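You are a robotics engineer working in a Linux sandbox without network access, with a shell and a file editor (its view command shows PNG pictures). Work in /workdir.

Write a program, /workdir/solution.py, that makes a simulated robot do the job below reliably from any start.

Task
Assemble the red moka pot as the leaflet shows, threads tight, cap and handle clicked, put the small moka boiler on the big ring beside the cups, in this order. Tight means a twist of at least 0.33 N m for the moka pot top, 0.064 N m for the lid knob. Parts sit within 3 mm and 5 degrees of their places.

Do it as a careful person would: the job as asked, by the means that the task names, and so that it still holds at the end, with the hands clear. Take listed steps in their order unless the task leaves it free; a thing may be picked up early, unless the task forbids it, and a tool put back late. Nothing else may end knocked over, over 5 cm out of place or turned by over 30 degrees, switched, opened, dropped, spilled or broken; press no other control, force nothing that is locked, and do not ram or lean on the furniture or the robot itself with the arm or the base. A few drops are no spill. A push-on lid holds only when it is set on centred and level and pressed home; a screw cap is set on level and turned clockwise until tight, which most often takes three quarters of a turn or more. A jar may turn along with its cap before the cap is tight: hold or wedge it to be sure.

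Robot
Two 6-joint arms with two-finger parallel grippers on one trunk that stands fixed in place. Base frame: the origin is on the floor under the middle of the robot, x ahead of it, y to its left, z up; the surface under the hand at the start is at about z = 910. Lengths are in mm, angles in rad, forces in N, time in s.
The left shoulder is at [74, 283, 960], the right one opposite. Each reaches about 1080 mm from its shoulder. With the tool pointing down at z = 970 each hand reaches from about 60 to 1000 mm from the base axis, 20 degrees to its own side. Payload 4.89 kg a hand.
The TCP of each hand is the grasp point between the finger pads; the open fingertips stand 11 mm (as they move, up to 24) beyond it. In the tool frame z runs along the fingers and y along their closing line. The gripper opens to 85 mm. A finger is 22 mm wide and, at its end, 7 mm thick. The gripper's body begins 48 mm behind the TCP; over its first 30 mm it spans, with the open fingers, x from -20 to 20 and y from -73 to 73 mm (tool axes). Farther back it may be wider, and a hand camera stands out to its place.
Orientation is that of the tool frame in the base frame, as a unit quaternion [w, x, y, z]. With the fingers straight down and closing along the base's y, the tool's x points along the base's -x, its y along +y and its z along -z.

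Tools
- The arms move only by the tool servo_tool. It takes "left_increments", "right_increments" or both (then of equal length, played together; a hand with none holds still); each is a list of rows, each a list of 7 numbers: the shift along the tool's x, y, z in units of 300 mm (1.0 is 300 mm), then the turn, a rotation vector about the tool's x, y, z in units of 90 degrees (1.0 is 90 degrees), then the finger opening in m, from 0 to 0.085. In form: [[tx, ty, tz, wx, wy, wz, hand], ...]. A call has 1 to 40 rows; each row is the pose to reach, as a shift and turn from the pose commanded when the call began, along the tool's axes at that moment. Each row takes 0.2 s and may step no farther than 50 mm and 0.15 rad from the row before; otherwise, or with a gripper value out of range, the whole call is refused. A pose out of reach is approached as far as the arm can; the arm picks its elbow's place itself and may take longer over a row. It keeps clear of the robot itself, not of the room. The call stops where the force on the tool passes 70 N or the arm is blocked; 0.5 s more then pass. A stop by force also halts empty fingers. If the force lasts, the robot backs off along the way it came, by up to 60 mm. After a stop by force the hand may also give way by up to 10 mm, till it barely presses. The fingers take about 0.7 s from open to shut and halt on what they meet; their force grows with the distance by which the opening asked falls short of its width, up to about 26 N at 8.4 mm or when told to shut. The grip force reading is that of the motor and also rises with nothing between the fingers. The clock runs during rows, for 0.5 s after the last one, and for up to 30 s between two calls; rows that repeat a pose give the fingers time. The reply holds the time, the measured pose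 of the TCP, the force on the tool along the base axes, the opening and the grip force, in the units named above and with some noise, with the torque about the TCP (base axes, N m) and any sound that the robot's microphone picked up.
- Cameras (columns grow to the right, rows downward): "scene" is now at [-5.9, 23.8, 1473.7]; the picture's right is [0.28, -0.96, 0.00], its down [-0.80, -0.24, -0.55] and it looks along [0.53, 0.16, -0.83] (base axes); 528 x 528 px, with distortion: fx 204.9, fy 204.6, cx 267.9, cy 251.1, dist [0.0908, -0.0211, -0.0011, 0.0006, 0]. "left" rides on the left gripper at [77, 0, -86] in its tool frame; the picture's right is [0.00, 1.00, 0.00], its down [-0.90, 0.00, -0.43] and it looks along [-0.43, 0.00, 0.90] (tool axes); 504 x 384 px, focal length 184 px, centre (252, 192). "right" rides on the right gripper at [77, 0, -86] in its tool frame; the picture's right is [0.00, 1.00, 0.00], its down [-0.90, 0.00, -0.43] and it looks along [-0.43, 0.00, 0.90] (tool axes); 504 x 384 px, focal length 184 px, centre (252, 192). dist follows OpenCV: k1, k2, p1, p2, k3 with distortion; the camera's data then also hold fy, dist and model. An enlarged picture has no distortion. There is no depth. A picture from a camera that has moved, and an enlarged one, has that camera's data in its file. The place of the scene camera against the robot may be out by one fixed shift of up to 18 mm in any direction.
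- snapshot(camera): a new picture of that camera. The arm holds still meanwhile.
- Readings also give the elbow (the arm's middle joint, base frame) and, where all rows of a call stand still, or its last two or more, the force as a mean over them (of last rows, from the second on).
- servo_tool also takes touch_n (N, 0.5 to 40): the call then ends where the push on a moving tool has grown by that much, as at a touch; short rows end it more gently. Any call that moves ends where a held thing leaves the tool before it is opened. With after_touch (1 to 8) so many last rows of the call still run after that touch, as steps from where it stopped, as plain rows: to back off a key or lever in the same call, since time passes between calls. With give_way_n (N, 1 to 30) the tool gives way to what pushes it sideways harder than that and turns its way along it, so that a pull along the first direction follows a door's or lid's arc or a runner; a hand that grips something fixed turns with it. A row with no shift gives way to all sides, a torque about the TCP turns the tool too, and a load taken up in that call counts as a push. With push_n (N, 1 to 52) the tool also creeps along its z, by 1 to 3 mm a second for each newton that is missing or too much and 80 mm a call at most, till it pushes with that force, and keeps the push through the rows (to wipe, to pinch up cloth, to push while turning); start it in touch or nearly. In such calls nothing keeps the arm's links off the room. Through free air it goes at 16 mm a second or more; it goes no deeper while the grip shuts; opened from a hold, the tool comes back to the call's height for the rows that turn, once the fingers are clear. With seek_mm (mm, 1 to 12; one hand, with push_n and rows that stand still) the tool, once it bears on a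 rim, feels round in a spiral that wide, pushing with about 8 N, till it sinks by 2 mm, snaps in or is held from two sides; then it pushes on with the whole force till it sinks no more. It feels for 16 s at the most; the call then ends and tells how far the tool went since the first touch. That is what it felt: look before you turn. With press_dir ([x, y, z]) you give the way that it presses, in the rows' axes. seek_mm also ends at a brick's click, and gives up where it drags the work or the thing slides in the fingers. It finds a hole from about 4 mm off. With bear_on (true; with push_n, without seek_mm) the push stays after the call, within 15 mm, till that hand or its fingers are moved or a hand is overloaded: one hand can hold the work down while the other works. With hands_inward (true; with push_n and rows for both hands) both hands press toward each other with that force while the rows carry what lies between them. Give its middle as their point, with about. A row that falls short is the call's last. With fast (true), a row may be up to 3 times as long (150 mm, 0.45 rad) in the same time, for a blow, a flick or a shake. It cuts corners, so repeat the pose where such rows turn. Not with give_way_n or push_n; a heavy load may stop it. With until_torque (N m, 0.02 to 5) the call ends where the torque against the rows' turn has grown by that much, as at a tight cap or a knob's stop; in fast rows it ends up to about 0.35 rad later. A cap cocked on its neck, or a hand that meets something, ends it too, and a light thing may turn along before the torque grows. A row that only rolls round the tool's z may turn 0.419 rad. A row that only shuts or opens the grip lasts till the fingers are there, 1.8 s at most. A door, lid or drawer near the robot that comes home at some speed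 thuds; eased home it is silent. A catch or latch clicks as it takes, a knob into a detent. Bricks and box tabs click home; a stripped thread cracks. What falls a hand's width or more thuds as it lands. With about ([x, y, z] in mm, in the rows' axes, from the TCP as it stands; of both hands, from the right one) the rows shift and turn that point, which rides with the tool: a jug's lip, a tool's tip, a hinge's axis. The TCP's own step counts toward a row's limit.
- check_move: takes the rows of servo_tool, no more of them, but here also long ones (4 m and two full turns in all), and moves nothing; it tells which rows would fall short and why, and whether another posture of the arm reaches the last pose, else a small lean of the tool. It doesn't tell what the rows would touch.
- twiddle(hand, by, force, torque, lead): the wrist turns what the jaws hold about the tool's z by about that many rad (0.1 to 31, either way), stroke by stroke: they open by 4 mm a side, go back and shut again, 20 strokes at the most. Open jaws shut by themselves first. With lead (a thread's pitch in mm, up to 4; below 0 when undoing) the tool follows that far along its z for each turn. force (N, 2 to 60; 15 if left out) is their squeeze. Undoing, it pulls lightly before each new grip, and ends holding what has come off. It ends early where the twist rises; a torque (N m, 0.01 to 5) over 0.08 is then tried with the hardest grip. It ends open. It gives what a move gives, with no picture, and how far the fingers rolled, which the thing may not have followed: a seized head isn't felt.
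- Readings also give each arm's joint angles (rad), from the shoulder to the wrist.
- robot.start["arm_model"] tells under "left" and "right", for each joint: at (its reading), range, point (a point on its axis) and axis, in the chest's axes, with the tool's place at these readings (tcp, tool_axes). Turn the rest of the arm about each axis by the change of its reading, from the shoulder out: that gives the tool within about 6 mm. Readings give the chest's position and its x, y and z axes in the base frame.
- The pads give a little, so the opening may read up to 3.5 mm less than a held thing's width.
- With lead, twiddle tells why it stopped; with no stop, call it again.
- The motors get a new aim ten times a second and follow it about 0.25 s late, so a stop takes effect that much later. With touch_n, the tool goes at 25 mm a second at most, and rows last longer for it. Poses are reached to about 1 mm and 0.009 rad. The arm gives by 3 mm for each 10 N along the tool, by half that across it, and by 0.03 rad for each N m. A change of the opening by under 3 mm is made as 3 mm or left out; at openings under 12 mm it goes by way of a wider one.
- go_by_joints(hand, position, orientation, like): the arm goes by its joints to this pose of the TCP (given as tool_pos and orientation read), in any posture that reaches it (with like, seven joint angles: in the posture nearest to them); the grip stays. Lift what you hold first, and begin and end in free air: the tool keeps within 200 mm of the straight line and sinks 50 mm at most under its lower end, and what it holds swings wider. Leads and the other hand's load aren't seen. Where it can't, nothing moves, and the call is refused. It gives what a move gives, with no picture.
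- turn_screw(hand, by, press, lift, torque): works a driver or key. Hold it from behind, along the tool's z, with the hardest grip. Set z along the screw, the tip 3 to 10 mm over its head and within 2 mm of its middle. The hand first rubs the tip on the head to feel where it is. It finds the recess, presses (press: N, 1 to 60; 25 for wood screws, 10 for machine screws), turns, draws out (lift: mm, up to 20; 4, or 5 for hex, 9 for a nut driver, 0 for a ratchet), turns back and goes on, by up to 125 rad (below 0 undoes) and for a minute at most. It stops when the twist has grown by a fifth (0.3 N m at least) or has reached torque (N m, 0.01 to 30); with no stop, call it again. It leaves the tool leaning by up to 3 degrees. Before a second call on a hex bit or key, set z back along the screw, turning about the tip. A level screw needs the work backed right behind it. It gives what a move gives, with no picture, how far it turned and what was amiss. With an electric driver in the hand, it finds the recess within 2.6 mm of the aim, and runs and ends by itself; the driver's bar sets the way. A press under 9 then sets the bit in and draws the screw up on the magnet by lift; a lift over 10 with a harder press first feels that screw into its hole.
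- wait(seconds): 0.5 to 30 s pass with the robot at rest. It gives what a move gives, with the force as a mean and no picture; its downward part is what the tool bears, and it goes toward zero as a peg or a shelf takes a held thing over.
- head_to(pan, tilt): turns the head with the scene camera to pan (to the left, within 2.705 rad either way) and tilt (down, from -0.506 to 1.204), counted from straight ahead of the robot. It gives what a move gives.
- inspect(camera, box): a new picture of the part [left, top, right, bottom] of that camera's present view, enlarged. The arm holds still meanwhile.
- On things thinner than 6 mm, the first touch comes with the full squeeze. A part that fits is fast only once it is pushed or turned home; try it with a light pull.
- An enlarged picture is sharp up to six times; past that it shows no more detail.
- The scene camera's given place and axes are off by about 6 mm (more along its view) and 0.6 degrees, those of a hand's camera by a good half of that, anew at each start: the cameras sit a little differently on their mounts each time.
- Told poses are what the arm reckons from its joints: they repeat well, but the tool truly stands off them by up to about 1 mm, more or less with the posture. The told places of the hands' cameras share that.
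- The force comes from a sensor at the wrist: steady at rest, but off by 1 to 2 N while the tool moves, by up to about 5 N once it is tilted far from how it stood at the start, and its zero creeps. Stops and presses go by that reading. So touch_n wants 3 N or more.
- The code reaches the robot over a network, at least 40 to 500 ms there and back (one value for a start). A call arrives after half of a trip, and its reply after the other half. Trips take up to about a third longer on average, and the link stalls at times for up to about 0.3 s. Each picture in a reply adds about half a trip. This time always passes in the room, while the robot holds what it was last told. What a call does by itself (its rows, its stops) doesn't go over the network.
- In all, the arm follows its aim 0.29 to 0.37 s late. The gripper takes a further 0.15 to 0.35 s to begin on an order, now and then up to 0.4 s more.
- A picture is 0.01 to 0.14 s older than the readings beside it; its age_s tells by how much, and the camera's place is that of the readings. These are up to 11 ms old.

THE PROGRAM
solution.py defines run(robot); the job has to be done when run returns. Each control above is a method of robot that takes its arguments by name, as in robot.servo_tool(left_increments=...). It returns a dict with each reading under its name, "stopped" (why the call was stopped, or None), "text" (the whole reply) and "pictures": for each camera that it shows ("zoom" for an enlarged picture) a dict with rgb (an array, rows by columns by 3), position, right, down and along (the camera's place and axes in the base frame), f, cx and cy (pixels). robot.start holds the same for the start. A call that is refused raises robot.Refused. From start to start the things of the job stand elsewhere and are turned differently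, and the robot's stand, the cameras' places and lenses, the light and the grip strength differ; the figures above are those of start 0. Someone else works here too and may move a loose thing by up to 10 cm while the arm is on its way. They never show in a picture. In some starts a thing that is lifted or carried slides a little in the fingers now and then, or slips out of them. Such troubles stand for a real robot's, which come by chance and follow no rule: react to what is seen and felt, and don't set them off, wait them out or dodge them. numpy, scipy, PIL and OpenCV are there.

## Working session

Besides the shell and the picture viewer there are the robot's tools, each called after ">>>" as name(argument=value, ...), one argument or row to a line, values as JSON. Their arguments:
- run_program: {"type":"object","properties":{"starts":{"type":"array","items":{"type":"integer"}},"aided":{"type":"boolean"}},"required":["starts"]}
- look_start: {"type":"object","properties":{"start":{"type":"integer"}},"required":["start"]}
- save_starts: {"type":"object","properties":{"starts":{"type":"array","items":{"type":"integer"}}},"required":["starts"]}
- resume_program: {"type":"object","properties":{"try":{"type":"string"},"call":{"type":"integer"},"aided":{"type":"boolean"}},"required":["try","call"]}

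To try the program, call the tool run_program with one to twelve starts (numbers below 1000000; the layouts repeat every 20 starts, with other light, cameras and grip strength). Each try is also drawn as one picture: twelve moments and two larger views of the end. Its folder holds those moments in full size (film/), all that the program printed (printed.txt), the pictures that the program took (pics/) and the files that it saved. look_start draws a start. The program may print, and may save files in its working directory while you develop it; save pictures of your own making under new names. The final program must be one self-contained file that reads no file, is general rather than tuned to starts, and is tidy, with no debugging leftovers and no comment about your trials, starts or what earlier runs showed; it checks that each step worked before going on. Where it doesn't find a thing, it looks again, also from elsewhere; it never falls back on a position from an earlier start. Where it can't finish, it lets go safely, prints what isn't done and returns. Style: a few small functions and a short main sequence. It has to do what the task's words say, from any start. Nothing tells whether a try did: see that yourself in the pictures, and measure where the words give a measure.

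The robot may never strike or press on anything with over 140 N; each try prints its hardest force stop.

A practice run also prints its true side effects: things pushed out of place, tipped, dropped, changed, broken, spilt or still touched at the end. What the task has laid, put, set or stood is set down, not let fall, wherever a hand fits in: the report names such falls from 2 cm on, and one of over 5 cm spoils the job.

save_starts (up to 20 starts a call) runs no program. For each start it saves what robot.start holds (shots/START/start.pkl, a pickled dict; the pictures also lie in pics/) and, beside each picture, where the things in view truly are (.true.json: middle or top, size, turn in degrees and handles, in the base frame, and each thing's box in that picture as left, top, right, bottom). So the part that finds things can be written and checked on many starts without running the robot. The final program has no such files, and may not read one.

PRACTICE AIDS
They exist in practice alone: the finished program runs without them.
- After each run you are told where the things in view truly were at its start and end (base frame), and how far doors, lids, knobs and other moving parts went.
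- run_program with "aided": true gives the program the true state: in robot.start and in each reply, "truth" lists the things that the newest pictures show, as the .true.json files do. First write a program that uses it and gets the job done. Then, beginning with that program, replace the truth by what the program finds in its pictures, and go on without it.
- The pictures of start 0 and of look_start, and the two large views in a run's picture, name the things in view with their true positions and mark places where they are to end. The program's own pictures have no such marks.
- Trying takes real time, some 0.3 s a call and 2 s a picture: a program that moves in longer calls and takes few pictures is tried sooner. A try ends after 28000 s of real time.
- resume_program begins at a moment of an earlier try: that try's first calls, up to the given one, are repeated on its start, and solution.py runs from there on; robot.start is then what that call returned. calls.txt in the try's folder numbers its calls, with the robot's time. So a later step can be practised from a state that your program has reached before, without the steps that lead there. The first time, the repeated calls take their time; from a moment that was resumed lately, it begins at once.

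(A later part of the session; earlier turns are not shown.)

View /workdir/pics/b.png

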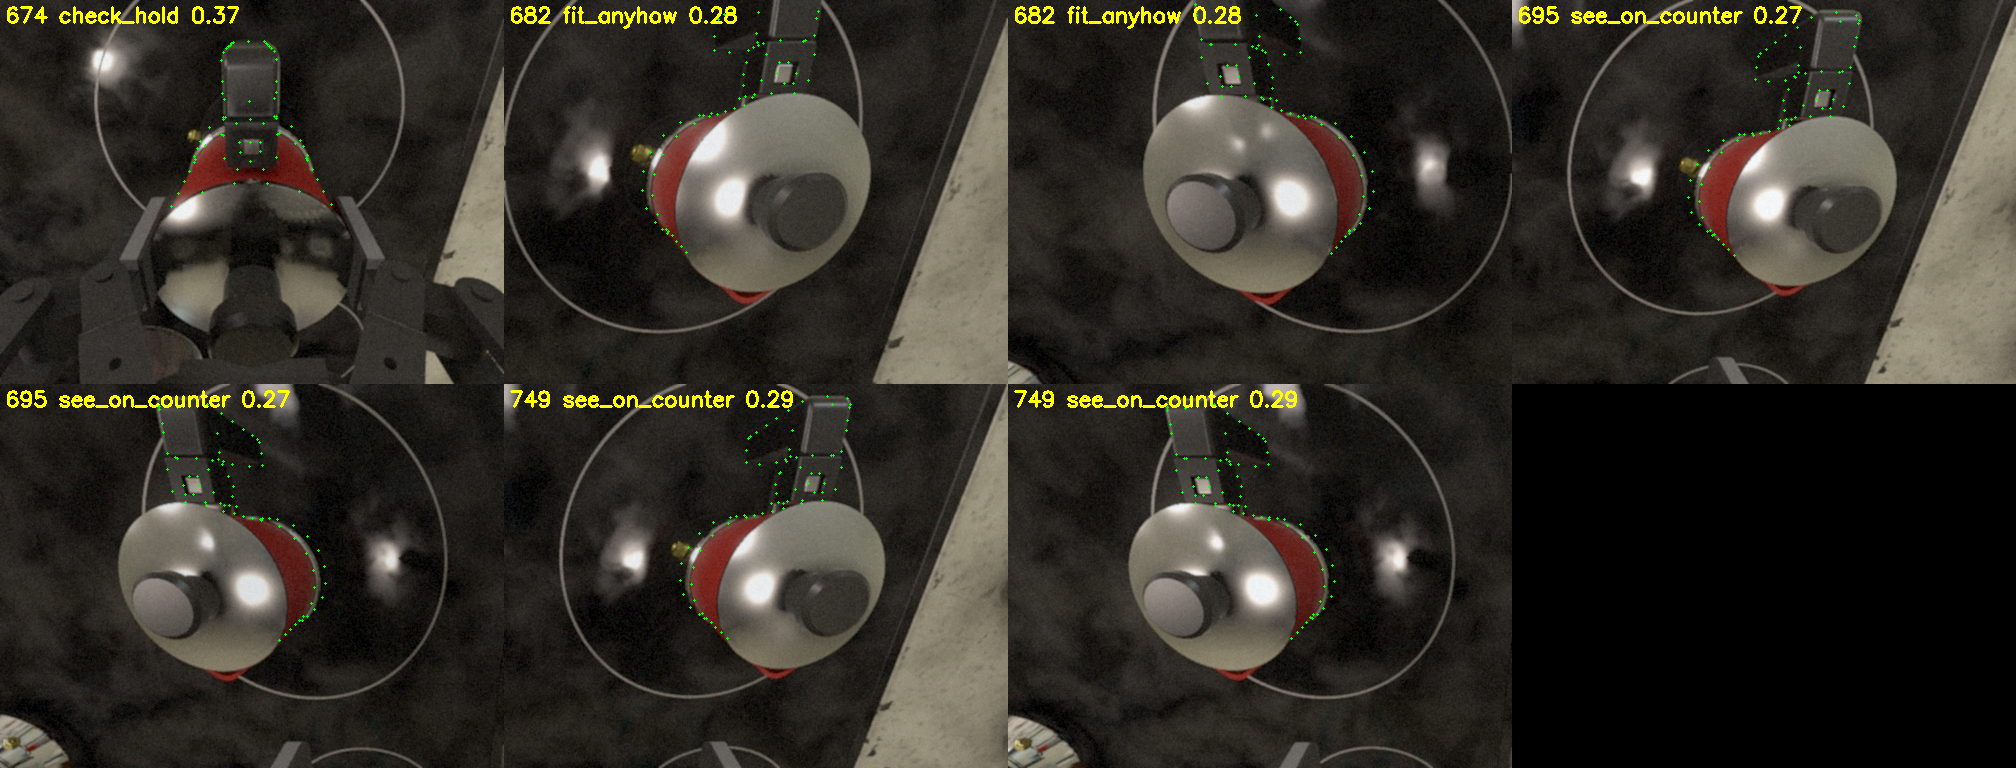

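```bash
cd /workdir && ls && wc -l fin/*.py && cp -r fin fin_050 && cat fin/h_job.py
```

```text
cal.pkl
cal1.py
cal2.py
cal3.py
col1.py
det1.py
det2.py
dev_collect.py
dev_common.py
dev_log.py
dev_slip.py
dev_state.py
dev_x1.py
devlib.py
ds.py
ed.py
fin
fin_031
fin_037
fin_038
fin_040
fin_042
fin_047
fit1.py
fit2.py
fl1.py
mk.sh
mk2.sh
mont.py
o1.txt
o2.txt
off.py
ortho.py
pics
prof.py
prof2.py
rs.sh
runs
rz.py
shots
solution.py
src
start0
t_abs.py
t_body.py
t_c.py
t_cl.py
t_close.py
t_col.py
t_col2.py
t_cov.py
t_cup.py
t_det.py
t_edge.py
t_f.py
t_ho.py
t_hob.py
t_last.py
t_leaf.py
t_loc.py
t_lost.py
t_map.py
t_off.py
t_plan.py
t_plan2.py
t_prof.py
t_ring.py
t_s.py
t_tall.py
t_vp.py
t_yaw.py
t_yaw2.py
tr.sh
trace.txt
truths.py
   90 fin/a_geometry.py
  109 fin/b_shapes.py
  289 fin/c_vision.py
  130 fin/d_parts.py
   91 fin/e_scene.py
  318 fin/f_arm.py
  151 fin/g_search.py
  475 fin/h_job.py
 1653 total


# ---------------------------------------------------------------- the job

ATTEMPTS = 14
LEANS = np.arange(-15, 16) * 0.175


def tool_at(pose, hold, width):
    """The tool's pose for a hold on a thing that lies at pose."""
    return (pose @ hold).back(finger_reach(width))


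class Job:
    def __init__(self, robot):
        self.scene = Scene()
        self.things = self.scene.things
        self.arms = self.left, self.right = [Arm(robot, side, self.scene) for side in ("left", "right")]
        self.built, self.pot, self.ring = [BOILER], BOILER, None
        self.attempt, self.random, self.zero = 0, np.random.default_rng(0), 0.0

    def other(self, arm):
        return self.right if arm is self.left else self.left

    def holder(self):
        return next((arm for arm in self.arms if arm.load), None)

    def arm_for(self, point):
        """The arm that is at work, unless point is well on the other one's side; the other arm gets out of the way."""
        arm = self.holder() or min(self.arms, key=lambda arm: length((point - arm.base)[:2]) + 150 * arm.parked())
        self.other(arm).park()
        return arm

    def persist(self, step, *args):
        """Repeats a step until it has worked, whatever kept it from working before."""
        for self.attempt in range(ATTEMPTS):
            try:
                for arm in sorted(self.arms, key=lambda arm: bool(arm.load)) if self.attempt else ():
                    arm.withdraw()
                return step(*args)
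            except Exception as trouble:
                problem = str(trouble)
                print(f"Trouble: {problem}")
        raise Trouble(problem)

    # ---- looking

    def look_over(self, calibrating=False):
        """Wide views of the whole counter from both hands."""
        views = []
        for arm in self.right, self.left:
            self.other(arm).park()
            pictures, shift = [], self.random.uniform(-30, 30, 3) * (1, 1, 0) * min(self.attempt, 1)
            for *place, tilt, yaw in SURVEY[arm.side]:
                arm.travel(arm.within_reach(Pose(place + shift, pointing(X * tilt - Z, yaw))))
                pictures.append(arm.picture(WIDE_BOX))
            if calibrating:
                arm.mount, arm.white = calibrate(pictures), counter_colour(pictures)
            views += [View(picture, arm.mount, arm.white) for picture in pictures]
        return views

    def look_round(self, place):
        """Wide views of the counter round a place."""
        arm, views = self.arm_for(place), []
        for shift in circle(4) * 70:
            tool = arm.within_reach(Pose(shift + (place[0] + 30, place[1], COUNTER + 240), DOWN))
            arm.travel(arm.within_reach(tool + Z * max(0, self.scene.overlap(self.scene.ceiling(), arm.laden(tool)))))
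            views.append(View(arm.picture(WIDE_BOX), arm.mount, arm.white))
        return views

    def survey(self):
        """Maps the counter and finds the leaflet, the parts, the cups and the ring."""
        for arm in self.arms:
            arm.move(arm.aim + Z * max(0, 1280 - arm.tool.p[2]))
        views = self.look_over(calibrating=True)
        self.scene.map_surfaces(views)
        self.things[LEAFLET] = find_leaflet(views)
        find(self.scene, [*PARTS, *CUPS], views)
        self.ring = find_ring(views, [self.things[cup] for cup in CUPS if cup in self.things])
        self.scene.fence_off(self.ring.p)
        for part in PARTS:
            if part not in self.things:
                self.see_on_counter(part, views, AREA)

    def see_on_counter(self, thing, views, area):
        """Looks closely at the places where wide views may show the thing; books it and tells if it is there."""
        fits = []
        for pose in candidates(self.scene, thing, views, area, by_colour=self.attempt % 3 < 2)[:4 + self.attempt]:
            middle = pose(thing.shape.middle)
            if best(fits)[1] < CLEAR and (arm := self.arm_for(middle)).viewpoints(middle):
                close = arm.look_twice(middle, thing.shape.size + 50)
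                pose, score = fit_among(thing, close, pose, thing.any_tilts(), [fit_thing(thing, close, pose)])
                fits.append((pose, score * self.scene.vacant(thing, pose)))
        return self.book(thing, *best(fits), SURE if self.attempt < 4 else SEEN)

    def see_on_pot(self, part, askew=False):
        """Looks for the part in its seat, or also askew on the pot; books it and tells if it is there."""
        seat = self.seat(part)
        views = self.arm_for(seat.p).look_twice(seat(part.shape.middle * (1, 1, 0) + Z * 0.8 * part.shape.height),
                                                part.shape.size + (70 if askew else 35))
        return self.book(part, *fit_on_pot(part, self.built, views, seat, askew), SURE if askew else SEEN)

    def book(self, thing, pose, score, least):
        if score > least:
            self.things[thing] = pose
        elif thing in self.things:
            self.scene.lose(thing)
        return score > least

    def look_for(self, thing):
        """Searches for a lost thing: on the pot, round its last place, then everywhere."""
        place = self.scene.last_seen.get(thing)
        if place is not None:
            if thing is not self.pot and length((place - self.place_of(self.pot).p)[:2]) < 120:
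                if self.see_on_pot(thing, askew=True):
                    return True
                self.see_pot(self.arm_for(place), self.things[self.pot](Z * max(50, thing.entered - 5)))
            area = [(max(low, middle - 160), middle + 160) for middle, (low, _) in zip(place, AREA)]
            if self.see_on_counter(thing, self.look_round(place), area):
                return True
        return self.see_on_counter(thing, self.look_over(), AREA)

    def place_of(self, thing):
        if thing not in self.things and not self.look_for(thing):
            raise Trouble(f"the {thing.name} is not to be seen")
        return self.things[thing]

    def locate(self, thing, views, fitter=fit_anyhow):
        """Books the thing where close views show it, if the newest of them still does."""
        pose, score = fitter(thing, views, self.things[thing])
        newest = Outline(thing.shape, views[-1:], pose).score(np.zeros((1, 3)), 0.5)[0]
        if not self.book(thing, pose, min(score, newest + 0.06), SEEN):
            raise Trouble(f"the {thing.name} is not where it was seen")
        return pose

    def see_pot(self, arm, point, size=110):
        self.other(arm).park()
        views = arm.look_twice(point, size, arm.upright() if arm.load else DOWN)
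        self.locate(self.pot, views)
        return views

    def check_hold(self, arm):
        """Measures how the held thing lies in the hand; the handle shows too little while held by its bar."""
        thing, pose, score = arm.load[0], arm.held(), 0
        if not arm.holds_bar():
            pose, score = fit_in_hand(thing, arm.look(pose(thing.shape.middle), thing.shape.size + 24), pose, arm.tool)
        if score > SEEN:
            arm.load = thing, arm.tool.inverse() @ pose
        elif arm.opening < arm.asked + 1:
            raise arm.dropped()

    def hover(self, arm, pose, height):
        """Carries the held thing to height above pose; gives the tool's pose that brings it to pose."""
        thing, inside = arm.load
        if thing is self.pot:
            arm.ferry(pose @ inside.inverse() + Z * (height + 2), thing.lift + 4 * self.attempt)
        else:
            arm.travel(pose @ inside.inverse() + Z * (height + 5))
        self.check_hold(arm)
        if length(turn_vector(inside.R.T @ arm.load[1].R)) > 0.15:
            raise Trouble(f"the {thing.name} has turned in the fingers")
        tool = pose @ arm.load[1].inverse()
        arm.settle(tool + Z * height)
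        return tool

    # ---- taking and setting down

    def grasps(self, thing, arm, goal):
        """Options (penalty, tool pose, hold) for taking the thing, at best so that it can go straight to goal."""
        for hold, lean in itertools.product(thing.holds, LEANS):
            hold = hold @ Pose(R=turn(Y * lean)) @ Pose(Z * min(2.5, 5 * abs(lean)))
            tool = tool_at(self.things[thing], hold, thing.width)
            if tool.axis[2] < -0.6 and (slant := abs(tool.R[2, 1])) < 0.7:
                direct = abs(lean) <= thing.lean and (goal is None or any(
                    arm.reaches(tool_at(goal @ spin, hold, thing.width) + Z * 40) for spin in SPINS[::2]))
                penalty = 10 * abs(lean) + 40 * (not direct) + 200 * max(0, slant - 0.4)
                yield penalty + self.attempt * self.random.random(), tool, hold

    def plan(self, thing, goal, arms):
        """The arm, the tool's pose and the hold for taking the thing; the first of arms is preferred."""
        self.place_of(thing)
        plans = [(*arm.choose(self.grasps(thing, arm, goal), min(85, thing.width + 12), [thing]), arm) for arm in arms]
        _, tool, hold, arm = min(plans, key=lambda plan: plan[0] - 6 * (plan[3] is arms[0]))
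        if tool is None:
            self.scene.lose(thing)
            raise Trouble(f"the {thing.name} is out of reach")
        return arm, tool, hold

    def take(self, thing, goal, arm, R):
        """Looks at the thing with the tool turned to R, and picks it up."""
        self.other(arm).park()
        arm.asked, size = min(85, thing.width + 12), 1.25 * thing.shape.size + 20
        views = arm.look_twice(self.things[thing](thing.shape.middle), size, R)
        pose = self.locate(thing, views)
        _, tool, hold = self.plan(thing, goal, [arm])
        arm.travel(tool.back(HOVER))
        pose = self.locate(thing, views + [arm.look(pose(thing.shape.middle), size)], fit_thing)
        tool = tool_at(pose, hold, thing.width)
        lift = self.scene.overlap(self.scene.heights([thing], 0), tool(hand_points(thing.width))) + 0.7
        arm.close_on(tool + Z * lift * (0 < lift < 8), thing.width, thing.squeeze, HOVER - 8)
        inside = arm.tool.inverse() @ self.things.pop(thing)
        arm.load = thing, inside + Y * -inside(hold.p)[1]
        arm.move(arm.aim + Z * thing.lift, 5)
        self.check_hold(arm)
        if self.scene.overlap(self.scene.heights(), arm.held()(thing.shape.corners)) > 30:
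            arm.move(arm.aim.back(70), 10)  # out from under what overhangs it, the way the hand came in

    def set_down(self, arm, place):
        """Puts what the arm holds down at place, as nearly the usual way up as the hand can."""
        (thing, inside), options = arm.load, []
        for spin, tilt, most in itertools.product(SPINS, {thing.rests[0], -thing.rests[0]}, (0.4, 0.6, 0.8, 1.0)):
            tool = spin @ Pose(R=turn(X * tilt)) @ inside.inverse()
            rest = max(0, math.pi - tool.tilt - most)
            tool = Pose(place, turn(unit(np.cross(tool.axis, -Z)) * rest)) @ tool
            options.append((25 * rest, tool + Z * (place[2] - (tool @ inside)(thing.shape.corners)[:, 2].min()), spin))
        tool = arm.choose(options, arm.asked)[1]
        if tool is None:
            raise Trouble(f"{place.round()} is out of reach")
        self.hover(arm, tool @ inside, thing.lift)
        arm.put_down()

    def set_aside(self, arm):
        """Puts what the arm holds down on a free spot, where it may tip into another pose."""
        thing = arm.load[0]
        self.set_down(arm, self.scene.free_spot(arm.held().p * (1, 0.8, 1)))
        self.scene.lose(thing)

    # ---- assembling

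    def seat(self, part):
        return self.place_of(self.pot).upright() @ part.seat

    def seated(self, part, slack):
        """Whether the part is booked at its seat, or at most slack above it."""
        off = self.place_of(part).p - self.seat(part).p
        return self.things[part].tilt < 0.06 and length(off[:2]) < 8 and off[2] < slack

    def measure_seat(self, part, arm):
        """The part's seat as the arm sees it, from the part that is to take it."""
        views = self.see_pot(arm, self.place_of(self.pot)(part.seat.p * (0.5, 0.5, 0) + Z * max(50, part.entered - 5)))
        host = fit(among(part.host, self.built), views, self.seat(part.host), (1, 1, 0, 0, 0, 0.03 * part.host.keyed),
                   blur=1)[0]
        return host @ part.host.seat.inverse() @ part.seat

    def put_in(self, arm, part, seat):
        """Lowers the held part into its seat, feeling round for it if it lands on a rim, and lets go."""
        self.other(arm).park()
        tools = [(seat @ spin @ arm.load[1].inverse(), spin) for spin in (SPINS[:1] if part is HANDLE else SPINS)]
        _, tool, spin = arm.choose([(length(turn_vector(DOWN @ tool.R)), tool, spin) for tool, spin in tools
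                                    if math.pi - tool.tilt < part.lean + 0.15], arm.asked, [self.pot])
        if tool is None:
            self.set_aside(arm)
            raise Trouble(f"the {part.name} has to be taken anew")
        entry = part.entered - part.seat.p[2]
        clear = max(entry + 25, 72 - part.seat.p[2])
        tool = self.hover(arm, seat @ spin, clear)
        self.scene.snapped = False
        past_rim = seat.R[:, 0] * 3 * (part is HANDLE)
        if arm.feel(past_rim + Z * (entry + 9 - clear), slow=0):
            raise Trouble(f"the {part.name} lands on something")
        for nudge in NUDGES:
            arm.settle(tool + nudge + Z * (entry + 9), 8)
            if not arm.feel(Z * -(entry + 13), slow=40) or arm.held().p[2] - seat.p[2] < part.loose - 3.3:
                raise Trouble(f"the {part.name} does not meet its seat")
            if arm.held().p[2] - seat.p[2] < entry:
                return arm.release(arm.opening + 7)
            arm.move(arm.aim + Z * 6)
        raise Trouble(f"the {part.name} does not go in")

    def offer(self, giver, taker):
        """Holds the handle out beside the pot and gives the hold by which the taker can bring it to its seat."""
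        R, inside, options = pointing((Y - Z) * giver.mirror, math.pi / 2 * giver.mirror[1]), giver.load[1], []
        holds = [hold for hold in SOCKET_HOLDS if taker.reaches(tool_at(self.seat(HANDLE), hold, SOCKET_WIDTH))]
        for place in self.place_of(self.pot).p + 140 * (Z + circle(12)):
            tool = Pose(place, R) @ Pose(-inside.p)
            cost, _, hold = taker.choose([(k, tool_at(tool @ inside, hold, SOCKET_WIDTH), hold)
                                          for k, hold in enumerate(holds)], SOCKET_WIDTH + 14)
            options.append((cost + 5 * self.scene.cluttered(place) + 0.02 * length(tool.p - giver.tool.p), tool, hold))
        _, tool, hold = giver.choose(options, giver.asked)
        if hold is None:
            self.set_aside(giver)
            raise Trouble("the handle cannot be handed over")
        giver.travel(tool)
        self.check_hold(giver)
        return hold

    def hand_over(self, giver):
        """The handle lies flat: one hand offers it, and the other takes it by its socket."""
        taker = self.other(giver)
        taker.park()
        hold, offered, views = self.offer(giver, taker), giver.held(), []
        tool = tool_at(offered, hold, SOCKET_WIDTH)
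        taker.travel(tool.back(130), SOCKET_WIDTH + 14)
        for shift, size in ((-50, -30, -70), 110), ((-10, 40, -70), 110), ((0, 0, -35), 85):
            taker.settle(tool @ Pose(shift), 45)
            views.append(taker.look(offered((10, 0, -5)), size))
        pose, score = fit_offered(views, offered, giver.tool)
        if score > FAINT:
            giver.load = HANDLE, giver.tool.inverse() @ pose
        if score <= FAINT or length(turn_vector(offered.R.T @ pose.R)) > 0.3:
            taker.move(tool.back(130))
            taker.park()
            self.set_aside(giver)
            raise Trouble("the handle has turned in the fingers")
        taker.close_on(tool_at(pose, hold, SOCKET_WIDTH), SOCKET_WIDTH, SOCKET_WIDTH, 22)
        inside = taker.tool.inverse() @ pose
        giver.load, taker.load = None, (HANDLE, inside + Y * -inside(hold.p)[1])
        giver.grip(HANDLE.width + 12)
        giver.move(giver.aim.back(90), 20)
        giver.park()
        self.check_hold(taker)

    def bring(self, part):
        """Looks at the part's seat, picks the part up and puts it in."""
        seat = None
        if not self.holder():
            goal, arms = (None, self.arms[::-1]) if part is HANDLE else (self.seat(part), self.arms)
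            arm, tool, _ = self.plan(part, goal, arms)
            if length((self.things[part].p - self.seat(BOILER).p)[:2]) > 45:
                seat = self.measure_seat(part, self.other(arm) if part is HANDLE else arm)
            self.take(part, goal, arm, tool.R)
        if self.holder().holds_bar():
            self.hand_over(self.holder())
        self.put_in(self.holder(), part, seat or self.measure_seat(part, self.holder()))

    def click(self, arm, part):
        """Presses on the part with the closed fingers, harder and harder until it snaps."""
        tool = Pose(self.things[part].upright()(PRESS_POINTS[part]), arm.upright()).back(finger_reach(0))
        arm.travel(tool.back(25), 0)
        arm.settle(tool.back(8))
        if not arm.feel(Z * -14, slow=14):
            raise Trouble(f"the {part.name} is not there to be pressed")
        for push in 16, 22, 28, 34, 40:
            arm.play([arm.aim] * 4, push_n=push)
            if self.scene.snapped:
                break
        arm.ease()
        arm.move(arm.aim + Z * 30)

    def regrip(self, arm, part):
        """Takes the seated part from straight above, with the last joint wound back as far as it goes."""
        holds = across(62) if part is TOP else part.holds
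        tools = [tool_at(self.things[part].upright(), hold, part.width) for hold in holds]
        tool = max(filter(arm.reaches, tools), key=lambda tool: arm.posture(tool)[0], default=None)
        if tool is None:
            raise Trouble(f"the {part.name} is out of reach")
        arm.travel(Pose(tool.back(32).p, arm.upright()), part.width + 10)
        angle = arm.posture(arm.aim)[0] - arm.posture(tool)[0]
        arm.roll(angle, int(abs(angle) / 0.4) + 1)
        arm.settle(tool.back(26))
        self.zero = arm.torque[2]
        if arm.feel(Z * -26):
            raise Trouble(f"the fingers land on the {part.name}")
        if part is TOP:
            arm.grip(72)
            arm.feel(Z * -45, 5, slow=15)
        arm.grip(part.width - part.squeeze - 4)
        if not -5 < arm.opening - part.width < 8:
            arm.grip(part.width + 10)
            raise Trouble(f"the fingers do not close on the {part.name}")
        arm.load = part, arm.tool.inverse() @ self.things.pop(part).upright()

    def screw(self, arm, part, push, stroke, tight, strokes):
        """Turns the part, pressed down so that the rest holds still, until the twist twice comes to tight."""
        firm = 0
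        for _ in range(strokes):
            if arm.load and arm.posture(arm.tool)[0] < stroke - ROLL_LIMIT:
                arm.release(part.width + 10)
            if not arm.load:
                self.regrip(arm, part)
            arm.roll(stroke, 5, push_n=push)
            firm = firm + 1 if arm.torque[2] - self.zero > tight else 0
            if firm == 2:
                return True
        return False

    def face_robot(self, arm):
        """Turns the pot, held by its top, so that the post faces the robot."""
        arm.ease()
        post = arm.held().R[:, 0]
        angles = math.pi - math.atan2(post[1], post[0]) + np.array([0, 0.2, -0.2])
        tools = [Pose(arm.aim.p, turn(Z * angle) @ arm.aim.R) for angle in angles]
        arm.move(next(filter(arm.reaches, tools), arm.aim))

    def tighten(self, arm, part):
        try:
            if part is KNOB:
                return self.screw(arm, part, 10, 0.7, 0.08, 40)
            self.screw(arm, part, 8, 0.7, 0.11, 17)
            tight = self.screw(arm, part, 46, 0.1, 0.42, 8) or self.screw(arm, part, 52, 0.1, 0.4, 8)
            self.face_robot(arm)
            return tight
        finally:
            if arm.load:
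                self.things[self.pot] += (arm.held().p - self.seat(part).p) * (1, 1, 0)
                arm.release(part.width + 10)

    def fasten(self, part):
        """Clicks or screws a seated part home."""
        arm, slack = self.arm_for(self.things[part].p), 1.6
        if part in PRESS_POINTS:
            self.click(arm, part)
            slack = 3 if self.scene.snapped else 0.5
        elif not self.tighten(arm, part):
            raise Trouble(f"the {part.name} does not get tight")
        if not (self.see_on_pot(part) and self.seated(part, slack)):
            raise Trouble(f"the {part.name} is not home")

    def install(self, part):
        """One step of the leaflet."""
        if self.holder() or not self.seated(part, part.loose + 1.6):
            self.bring(part)
        if not (self.see_on_pot(part) and self.seated(part, part.loose + 1.6)):
            raise Trouble(f"the {part.name} does not sit right")
        if part.loose:
            self.fasten(part)
        pose = self.things.pop(part)
        self.rebuild([*self.built[:-1], COVER] if part is KNOB else [*self.built, part],
                     pose @ part.seat.inverse() if part is TOP else self.things[self.pot])

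    def rebuild(self, parts, pose):
        """Books the pot as made of these parts."""
        del self.things[self.pot]
        self.built, self.pot = parts, assembly(parts)
        self.things[self.pot] = pose

    def measure_ring(self, arm):
        self.other(arm).park()
        if arm.viewpoints(self.ring.p):
            ring, score = fit(RING, arm.look_twice(self.ring.p, 260), self.ring, (2, 2, 0.5, 0, 0, 0))
            self.ring = ring if score > SURE else self.ring

    def carry(self):
        """Stands the pot in the middle of the ring; if that shifts the lid, both are done again in their order."""
        if COVER not in self.built:
            self.install(COVER)
        if not self.holder():
            arm, tool, _ = self.plan(self.pot, self.ring, self.arms[::-1])
            self.measure_ring(arm)
            self.take(self.pot, self.ring, arm, tool.R)
        arm = self.holder()
        self.set_down(arm, self.ring.p)
        self.see_pot(arm, self.things[self.pot](Z * 110), 150)
        pose = self.things[self.pot]
        if length((pose(LID.seat.p) - self.ring.p)[:2]) > 2.5 or pose.tilt > 0.05:
            raise Trouble("the pot is not in the middle of the ring")
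        self.rebuild(self.built[:-1], Pose(self.ring.p, pose.upright().R))
        self.things[COVER] = self.seat(COVER)
        if not (self.see_on_pot(COVER) and self.seated(COVER, 3)):
            raise Trouble("the lid has shifted")

    def clear_hands(self):
        """Sets down whatever is still held and moves both hands away."""
        if self.holder():
            self.set_aside(self.holder())
        for arm in sorted(self.arms, key=lambda arm: -arm.tool.p[2]):
            arm.park()


def run(robot):
    job = Job(robot)
    steps = [("finding the parts", job.survey),
             *((f"fitting the {part.name}", job.install, part) for part in PARTS[1:]),
             ("standing the pot on the ring", job.carry)]
    try:
        while steps:
            job.persist(*steps[0][1:])
            del steps[0]
        print("The moka pot is assembled and stands on the ring.")
    except Trouble:
        print("Not done:", ", ".join(step[0] for step in steps))
    try:
        job.persist(job.clear_hands)
    except Trouble:
        print("Not done: clearing the hands")
```

```bash
cd /workdir && cat fin/g_search.py && cat fin/e_scene.py
```

```text
# ---------------------------------------------------------------- finding things

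AREA = (260, 940), (-450, 640)
SURVEY = {  # place of the tool, its outward tilt and its yaw
    "left": [(400, 540, 1260, 0, 0), (500, 480, 1230, 0, 0), (650, 490, 1260, 0, 0), (580, 420, 1240, 0, 1.5),
             (420, 460, 1260, 0, 1.5), (620, 300, 1150, -0.4, 0), (480, 300, 1150, 0.4, 0), (540, 250, 1100, 0, -2.2),
             (520, 150, 1230, 0, -1.5), (640, 130, 1230, 0, 0), (450, 130, 1230, 0, 0), (480, -130, 1230, 0, 0)],
    "right": [(420, -400, 1280, 0, 0), (560, -420, 1280, 0, 0), (470, -270, 1240, 0, 0), (520, -100, 1230, 0, 1.5),
              (540, 50, 1100, 0, 2.2), (480, 50, 1150, 0.4, 0), (580, 30, 1150, -0.4, 0), (520, -50, 1230, 0, -1.5),
              (680, -100, 1230, 0, 0), (765, -60, 1250, 0.3, 0), (780, -250, 1250, 0.3, 0), (700, -300, 1250, 0, 0)]}
NUDGES = np.r_[np.zeros((1, 3)), circle(6)[[0, 3, 1, 4, 2, 5]]]
FAINT, SEEN, SURE, CLEAR = 0.2, 0.28, 0.36, 0.45    # scores of a fit


def best(fits):
    return max(fits, key=lambda entry: entry[1], default=(None, 0))


def turned_to_post(shape, views, pose):
    """The pose, turned about its axis to where the views show the top's post, if that is clearly elsewhere."""
    post = Shape(*(solid for solid in shape.solids if isinstance(solid[0], Block)), hiders=shape.hiders)

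    def match(degrees, blur):
        return evidence(post, views, pose @ Pose(R=turn(Z * math.radians(degrees))), blur, 0)

    rough = max(range(0, 360, 6), key=lambda degrees: match(degrees, 1.2) * (1 if degrees else 1.6))
    fine = max(range(rough - 10, rough + 11), key=lambda degrees: match(degrees, 0.4))
    return pose @ Pose(R=turn(Z * math.radians(fine)))


def fit_thing(thing, views, pose, spread=3, tilt=0.15, shape=None, **options):
    """fit, for a thing that may be turned any way about its axis."""
    shape, spreads = shape or thing.shape, (spread, spread, 3, tilt, tilt)
    pose, score = fit(shape, views, pose, (*spreads, 0.1 * (thing is HANDLE)), **options)
    if thing.keyed and thing is not HANDLE and score > 0.15:
        turned = fit(shape, views, turned_to_post(shape, views, pose), (*spreads, 0.02), **options)
        if turned[1] > score - 0.02:
            return turned
    return pose, score


def sightings(thing, views, area, tilts, by_colour=True, count=8):
    """Poses at which the views may show the thing, with their scores."""
    levels = (COUNTER + 1, BOARD, BOARD + 8) if thing.shape.height < 8 else (COUNTER + 1, BOARD)
    for tilt in tilts:
        rests = [spin.R @ turn(X * tilt) for spin in (SPINS if math.sin(abs(tilt)) > 0.1 else SPINS[:1])]
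        poses = search(thing.shape, views, area, rests, levels, by_colour and thing.colour)
        for pose in itertools.islice(poses, count):
            yield fit_thing(thing, nearest_views(views, pose(thing.shape.corners)), pose, blur=2, fine=0.5, starts=8)


def find_ring(views, cups):
    """The big hob ring that is nearest to the cups."""
    poses = itertools.islice(search(RING, views, ((560, 1050), (-800, 200)), [np.eye(3)], [COUNTER + 2]), 10)
    fits = [fit(RING, nearest_views(views, pose(RING.corners)), pose, (3, 3, 1, 0, 0, 0), blur=2, fine=0.5, starts=8)
            for pose in poses]
    rings = [(length(pose.p - cup.p), pose) for pose, score in fits if score > SURE for cup in cups]
    distance, ring = min(rings, key=lambda entry: entry[0], default=(math.inf, None))
    if distance > 400:
        raise Trouble("the big ring beside the cups is not to be seen")
    return ring


def find_leaflet(views):
    """The pose of the leaflet's near left corner, from the print on its sloping page."""
    slope = turn(Y * -math.pi / 3)
    page = plane_grid((20, -300), (55, 140), 0, 4) @ slope.T

    def columns(pose):
        facing = [view for view in views if view.eye[1] < -200 and (view.eye - pose.p) @ pose.R @ slope[:, 2] > 60]
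        return agreement(facing, pose(page)).mean(0)

    pose = max((Pose((x, -400, COUNTER), turn(Z * yaw)) for x in range(250, 660, 8) for yaw in np.arange(-6, 5) * 0.05),
               key=lambda pose: columns(pose).sum())
    match = columns(pose)
    peak = match.argmax()
    if match[peak] < 0.4:
        raise Trouble("the leaflet is not to be seen")
    return pose @ Pose(Y * page[0, peak + np.cumsum(match[peak:] - 0.4 * match[peak]).argmax()])


def fit_among(thing, views, pose, tilts, fits=()):
    """The fit that the views bear out best, of these and of the thing lying near pose at each of the tilts."""
    area = [(middle - 32, middle + 32) for middle in pose(thing.shape.middle)[:2]]
    starts = [best(sightings(thing, views, area, [tilt], by_colour=False, count=3))[0] for tilt in tilts]
    fits = [*fits, *(fit_thing(thing, views, start) for start in starts if start)]
    return max(fits, key=lambda entry: evidence(thing.shape, views, entry[0]), default=(pose, 0))


def fit_anyhow(thing, views, pose):
    """Where close views show the thing: at pose, or else near it."""
    first, score = fit_thing(thing, views, pose)
    if score > CLEAR:
        return first, score
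    rival = fit_among(thing, views, pose, thing.rests, [fit_thing(thing, views, pose, 8, 0.25, blur=3, starts=64)])
    return rival if rival[1] > score + 0.03 and evidence(thing.shape, views, rival[0]) > evidence(
        thing.shape, views, first) else (first, score)


def fit_in_hand(thing, view, pose, tool):
    """Where a view shows a held thing that may have slid in the fingers."""
    close = fit(thing.shape, [view], pose, (1, 0.5, 1, 0.02, 0.05, 0.02), tool.R, blur=1)
    far = fit(thing.shape, [view], pose, (5, 1, 5, 0.06, 0.25, 0.1), tool.R, starts=64)
    return far if far[1] > close[1] + 0.08 else close


def fit_offered(views, pose, tool):
    """Where the views show the handle, which may have swivelled between the fingers of the tool that holds it."""
    pivot = tool.back(6 - finger_reach(HANDLE.width))
    starts = [pivot @ Pose(R=turn(Y * angle)) @ pivot.inverse() @ pose for angle in np.arange(-4, 5) * 0.35]
    return best(fit(HANDLE.shape, views, start, (4, 1.5, 4, 0.03, 0.15, 0.03), tool.R) for start in starts)


def fit_on_pot(part, built, views, seat, askew):
    """Where the views show the part on the pot. Rims lower down, or of another colour, are not the part's."""
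    shape, middle = among(part, built), seat(part.shape.middle)
    fits = [fit_thing(part, views, seat + Z * part.loose / 2, 2, 0.1, shape)]
    for tilt in 0.4 * NUDGES if askew else ():
        start = Pose(middle + 8 * Z, turn(tilt) @ seat.R) @ Pose(-part.shape.middle)
        pose, score = fit_thing(part, views, start, 8, 0.2, shape, blur=3)
        fits.append((pose, score - 0.04))
    probe, low, high = part.colour
    slack = np.array([9, 9 if part is TOP else 0.08, 9])
    return best((pose, score) for pose, score in fits if pose(part.shape.middle)[2] > middle[2] - 2.2
                and coloured(views, pose([probe]), low - slack, high + slack)[0])


def find(scene, things, views):
    """Books the things that lie the usual way up; where several fit one place, the best fit takes it."""
    seen = {}
    for thing in things:
        scene.things.pop(thing, None)
        if thing.shape not in seen:
            seen[thing.shape] = [*sightings(thing, views, AREA, thing.rests[:1])]
    found = [(score, thing, pose) for thing in things for pose, score in seen[thing.shape]]
    for score, thing, pose in sorted(found, key=lambda entry: -entry[0]):
        if score > SEEN and thing not in scene.things and scene.vacant(thing, pose):
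            scene.things[thing] = pose


def candidates(scene, thing, views, area, by_colour):
    """Separate free places at which a lost thing may lie, the likeliest first."""
    found = [(score - 0.08 * scene.cluttered(pose(thing.shape.middle)), pose)
             for pose, score in sightings(thing, views, area, thing.rests, by_colour, 30) if scene.vacant(thing, pose)]
    poses = []
    for merit, pose in sorted(found, key=lambda entry: -entry[0]):
        if merit > 0.15 and all(length(pose(thing.shape.middle) - other(thing.shape.middle)) > 20 for other in poses):
            poses.append(pose)
    return poses


# ---------------------------------------------------------------- the counter

class Scene:
    """Top view of the counter: its boards, the things found on it and clutter that was not recognised."""
    ORIGIN, STEP, SIZE = np.array([150, -900]), 3, (300, 560)
    CLUTTER_TOP = COUNTER + 60

    def __init__(self):
        self.floor = np.full(self.SIZE, COUNTER, np.float32)
        self.clutter = np.zeros(self.SIZE, np.float32)
        self.back = np.zeros(self.SIZE, bool)
        self.things, self.last_seen = {}, {}
        self.snapped = False    # whether a snap was heard since the last part was put in

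    def lose(self, thing):
        """Notes that the thing is not where it is booked."""
        self.last_seen[thing] = self.things.pop(thing)(thing.shape.middle)

    def things_at(self, point):
        return [thing for thing, pose in self.things.items() if length((pose(thing.shape.middle) - point)[:2]) < 35]

    def map_surfaces(self, views):
        """Boards show by their colour; the counter is bare where the views agree on its pattern."""
        bare = np.max([agreement(views, plane_grid(self.ORIGIN, 2 * np.array(self.SIZE), level, self.STEP / 2))
                       for level in (COUNTER, BOARD)], 0)
        self.clutter = np.clip((0.65 - bare[::2, ::2]) / 0.4, 0, 1).astype(np.float32)
        grid, wood = plane_grid(self.ORIGIN, self.SIZE, BOARD, self.STEP), 0
        for view in views:
            colours = view.colours(grid)
            wooden = ((colours > (-0.8, 0.06, 0.04)) & (colours < (0.6, 0.21, 0.25))).all(-1)
            wood = wood + view.sees(grid) * (wooden - 0.5)
        mask = cv2.morphologyEx((wood > 0).astype(np.uint8), cv2.MORPH_OPEN, np.ones((7, 7)))
        for contour in cv2.findContours(mask, cv2.RETR_EXTERNAL, cv2.CHAIN_APPROX_SIMPLE)[0]:
            if cv2.contourArea(contour) * self.STEP ** 2 > 120 ** 2:
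                cv2.fillConvexPoly(self.floor, cv2.convexHull(contour), BOARD)

    def fence_off(self, ring):
        """Marks the back of the counter, behind the ring, where tall things stand."""
        offsets = plane_grid(self.ORIGIN, self.SIZE, ring[2], self.STEP) - ring
        self.back = (offsets[..., 0] > 60) & (np.linalg.norm(offsets, axis=-1) > 160)

    def cells(self, points):
        return np.clip(np.round((points[..., :2] - self.ORIGIN) / self.STEP), 0, np.array(self.SIZE) - 1).astype(int)

    def lookup(self, image, points):
        cells = self.cells(points)
        return image[cells[..., 0], cells[..., 1]]

    def heights(self, without=(), margin=3):
        """Height of everything known, each thing widened by margin."""
        image = self.floor.copy()
        for thing, pose in self.things.items():
            for solid, at in thing.shape.placed(pose) if thing not in without else ():
                corners, layer = at(solid.corners), np.zeros_like(image)
                hull = cv2.convexHull(self.cells(corners)[:, ::-1].astype(np.int32))
                image = np.maximum(image, cv2.fillConvexPoly(layer, hull, float(corners[:, 2].max())))
        width = 2 * round(margin / self.STEP) + 1
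        return cv2.dilate(image, cv2.getStructuringElement(cv2.MORPH_ELLIPSE, (width, width)))

    def ceiling(self, laden=False):
        """The height above which a hand may move fast; loads are carried low."""
        unknown = np.where(self.back, COUNTER + 200, COUNTER + 25 if laden else self.CLUTTER_TOP)
        return np.maximum(self.heights(margin=18), unknown) + 18

    def vacant(self, thing, pose):
        """Whether the thing could lie there, on the counter and not inside another."""
        middle, lowest = pose(thing.shape.middle), pose(thing.shape.corners)[:, 2].min()
        return COUNTER - 6 < lowest < BOARD + 13 and not self.lookup(self.back, middle) and all(
            length((at(other.shape.middle) - middle)[:2]) > min(thing.shape.size, other.shape.size, 70) * 0.6
            for other, at in self.things.items() if other is not thing)

    def overlap(self, heights, points):
        return float((self.lookup(heights, points) - points[:, 2]).max())

    def cluttered(self, points):
        return self.lookup(self.clutter, np.asarray(points))

    def crowding(self, points):
        """How far, from 0 to 1, the points reach into clutter."""
        return float((self.cluttered(points) * (self.CLUTTER_TOP - points[:, 2]) / 60).max(initial=0))

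    def free_spot(self, near):
        """The place next to near that has the most level, bare room round it."""
        heights = self.heights()
        taken = (self.clutter > 0.5) | (heights > self.floor + 9) | (cv2.erode(heights, np.ones((3, 3))) < heights - 4)
        room = cv2.distanceTransform((~taken).astype(np.uint8), cv2.DIST_L2, 5) * self.STEP
        grid = plane_grid(self.ORIGIN, self.SIZE, 0, self.STEP) + self.floor[..., None] * Z
        merit = np.minimum(room, 70) - 0.12 * np.linalg.norm(grid - near, axis=-1)
        return grid[np.unravel_index(merit.argmax(), self.SIZE)]
```

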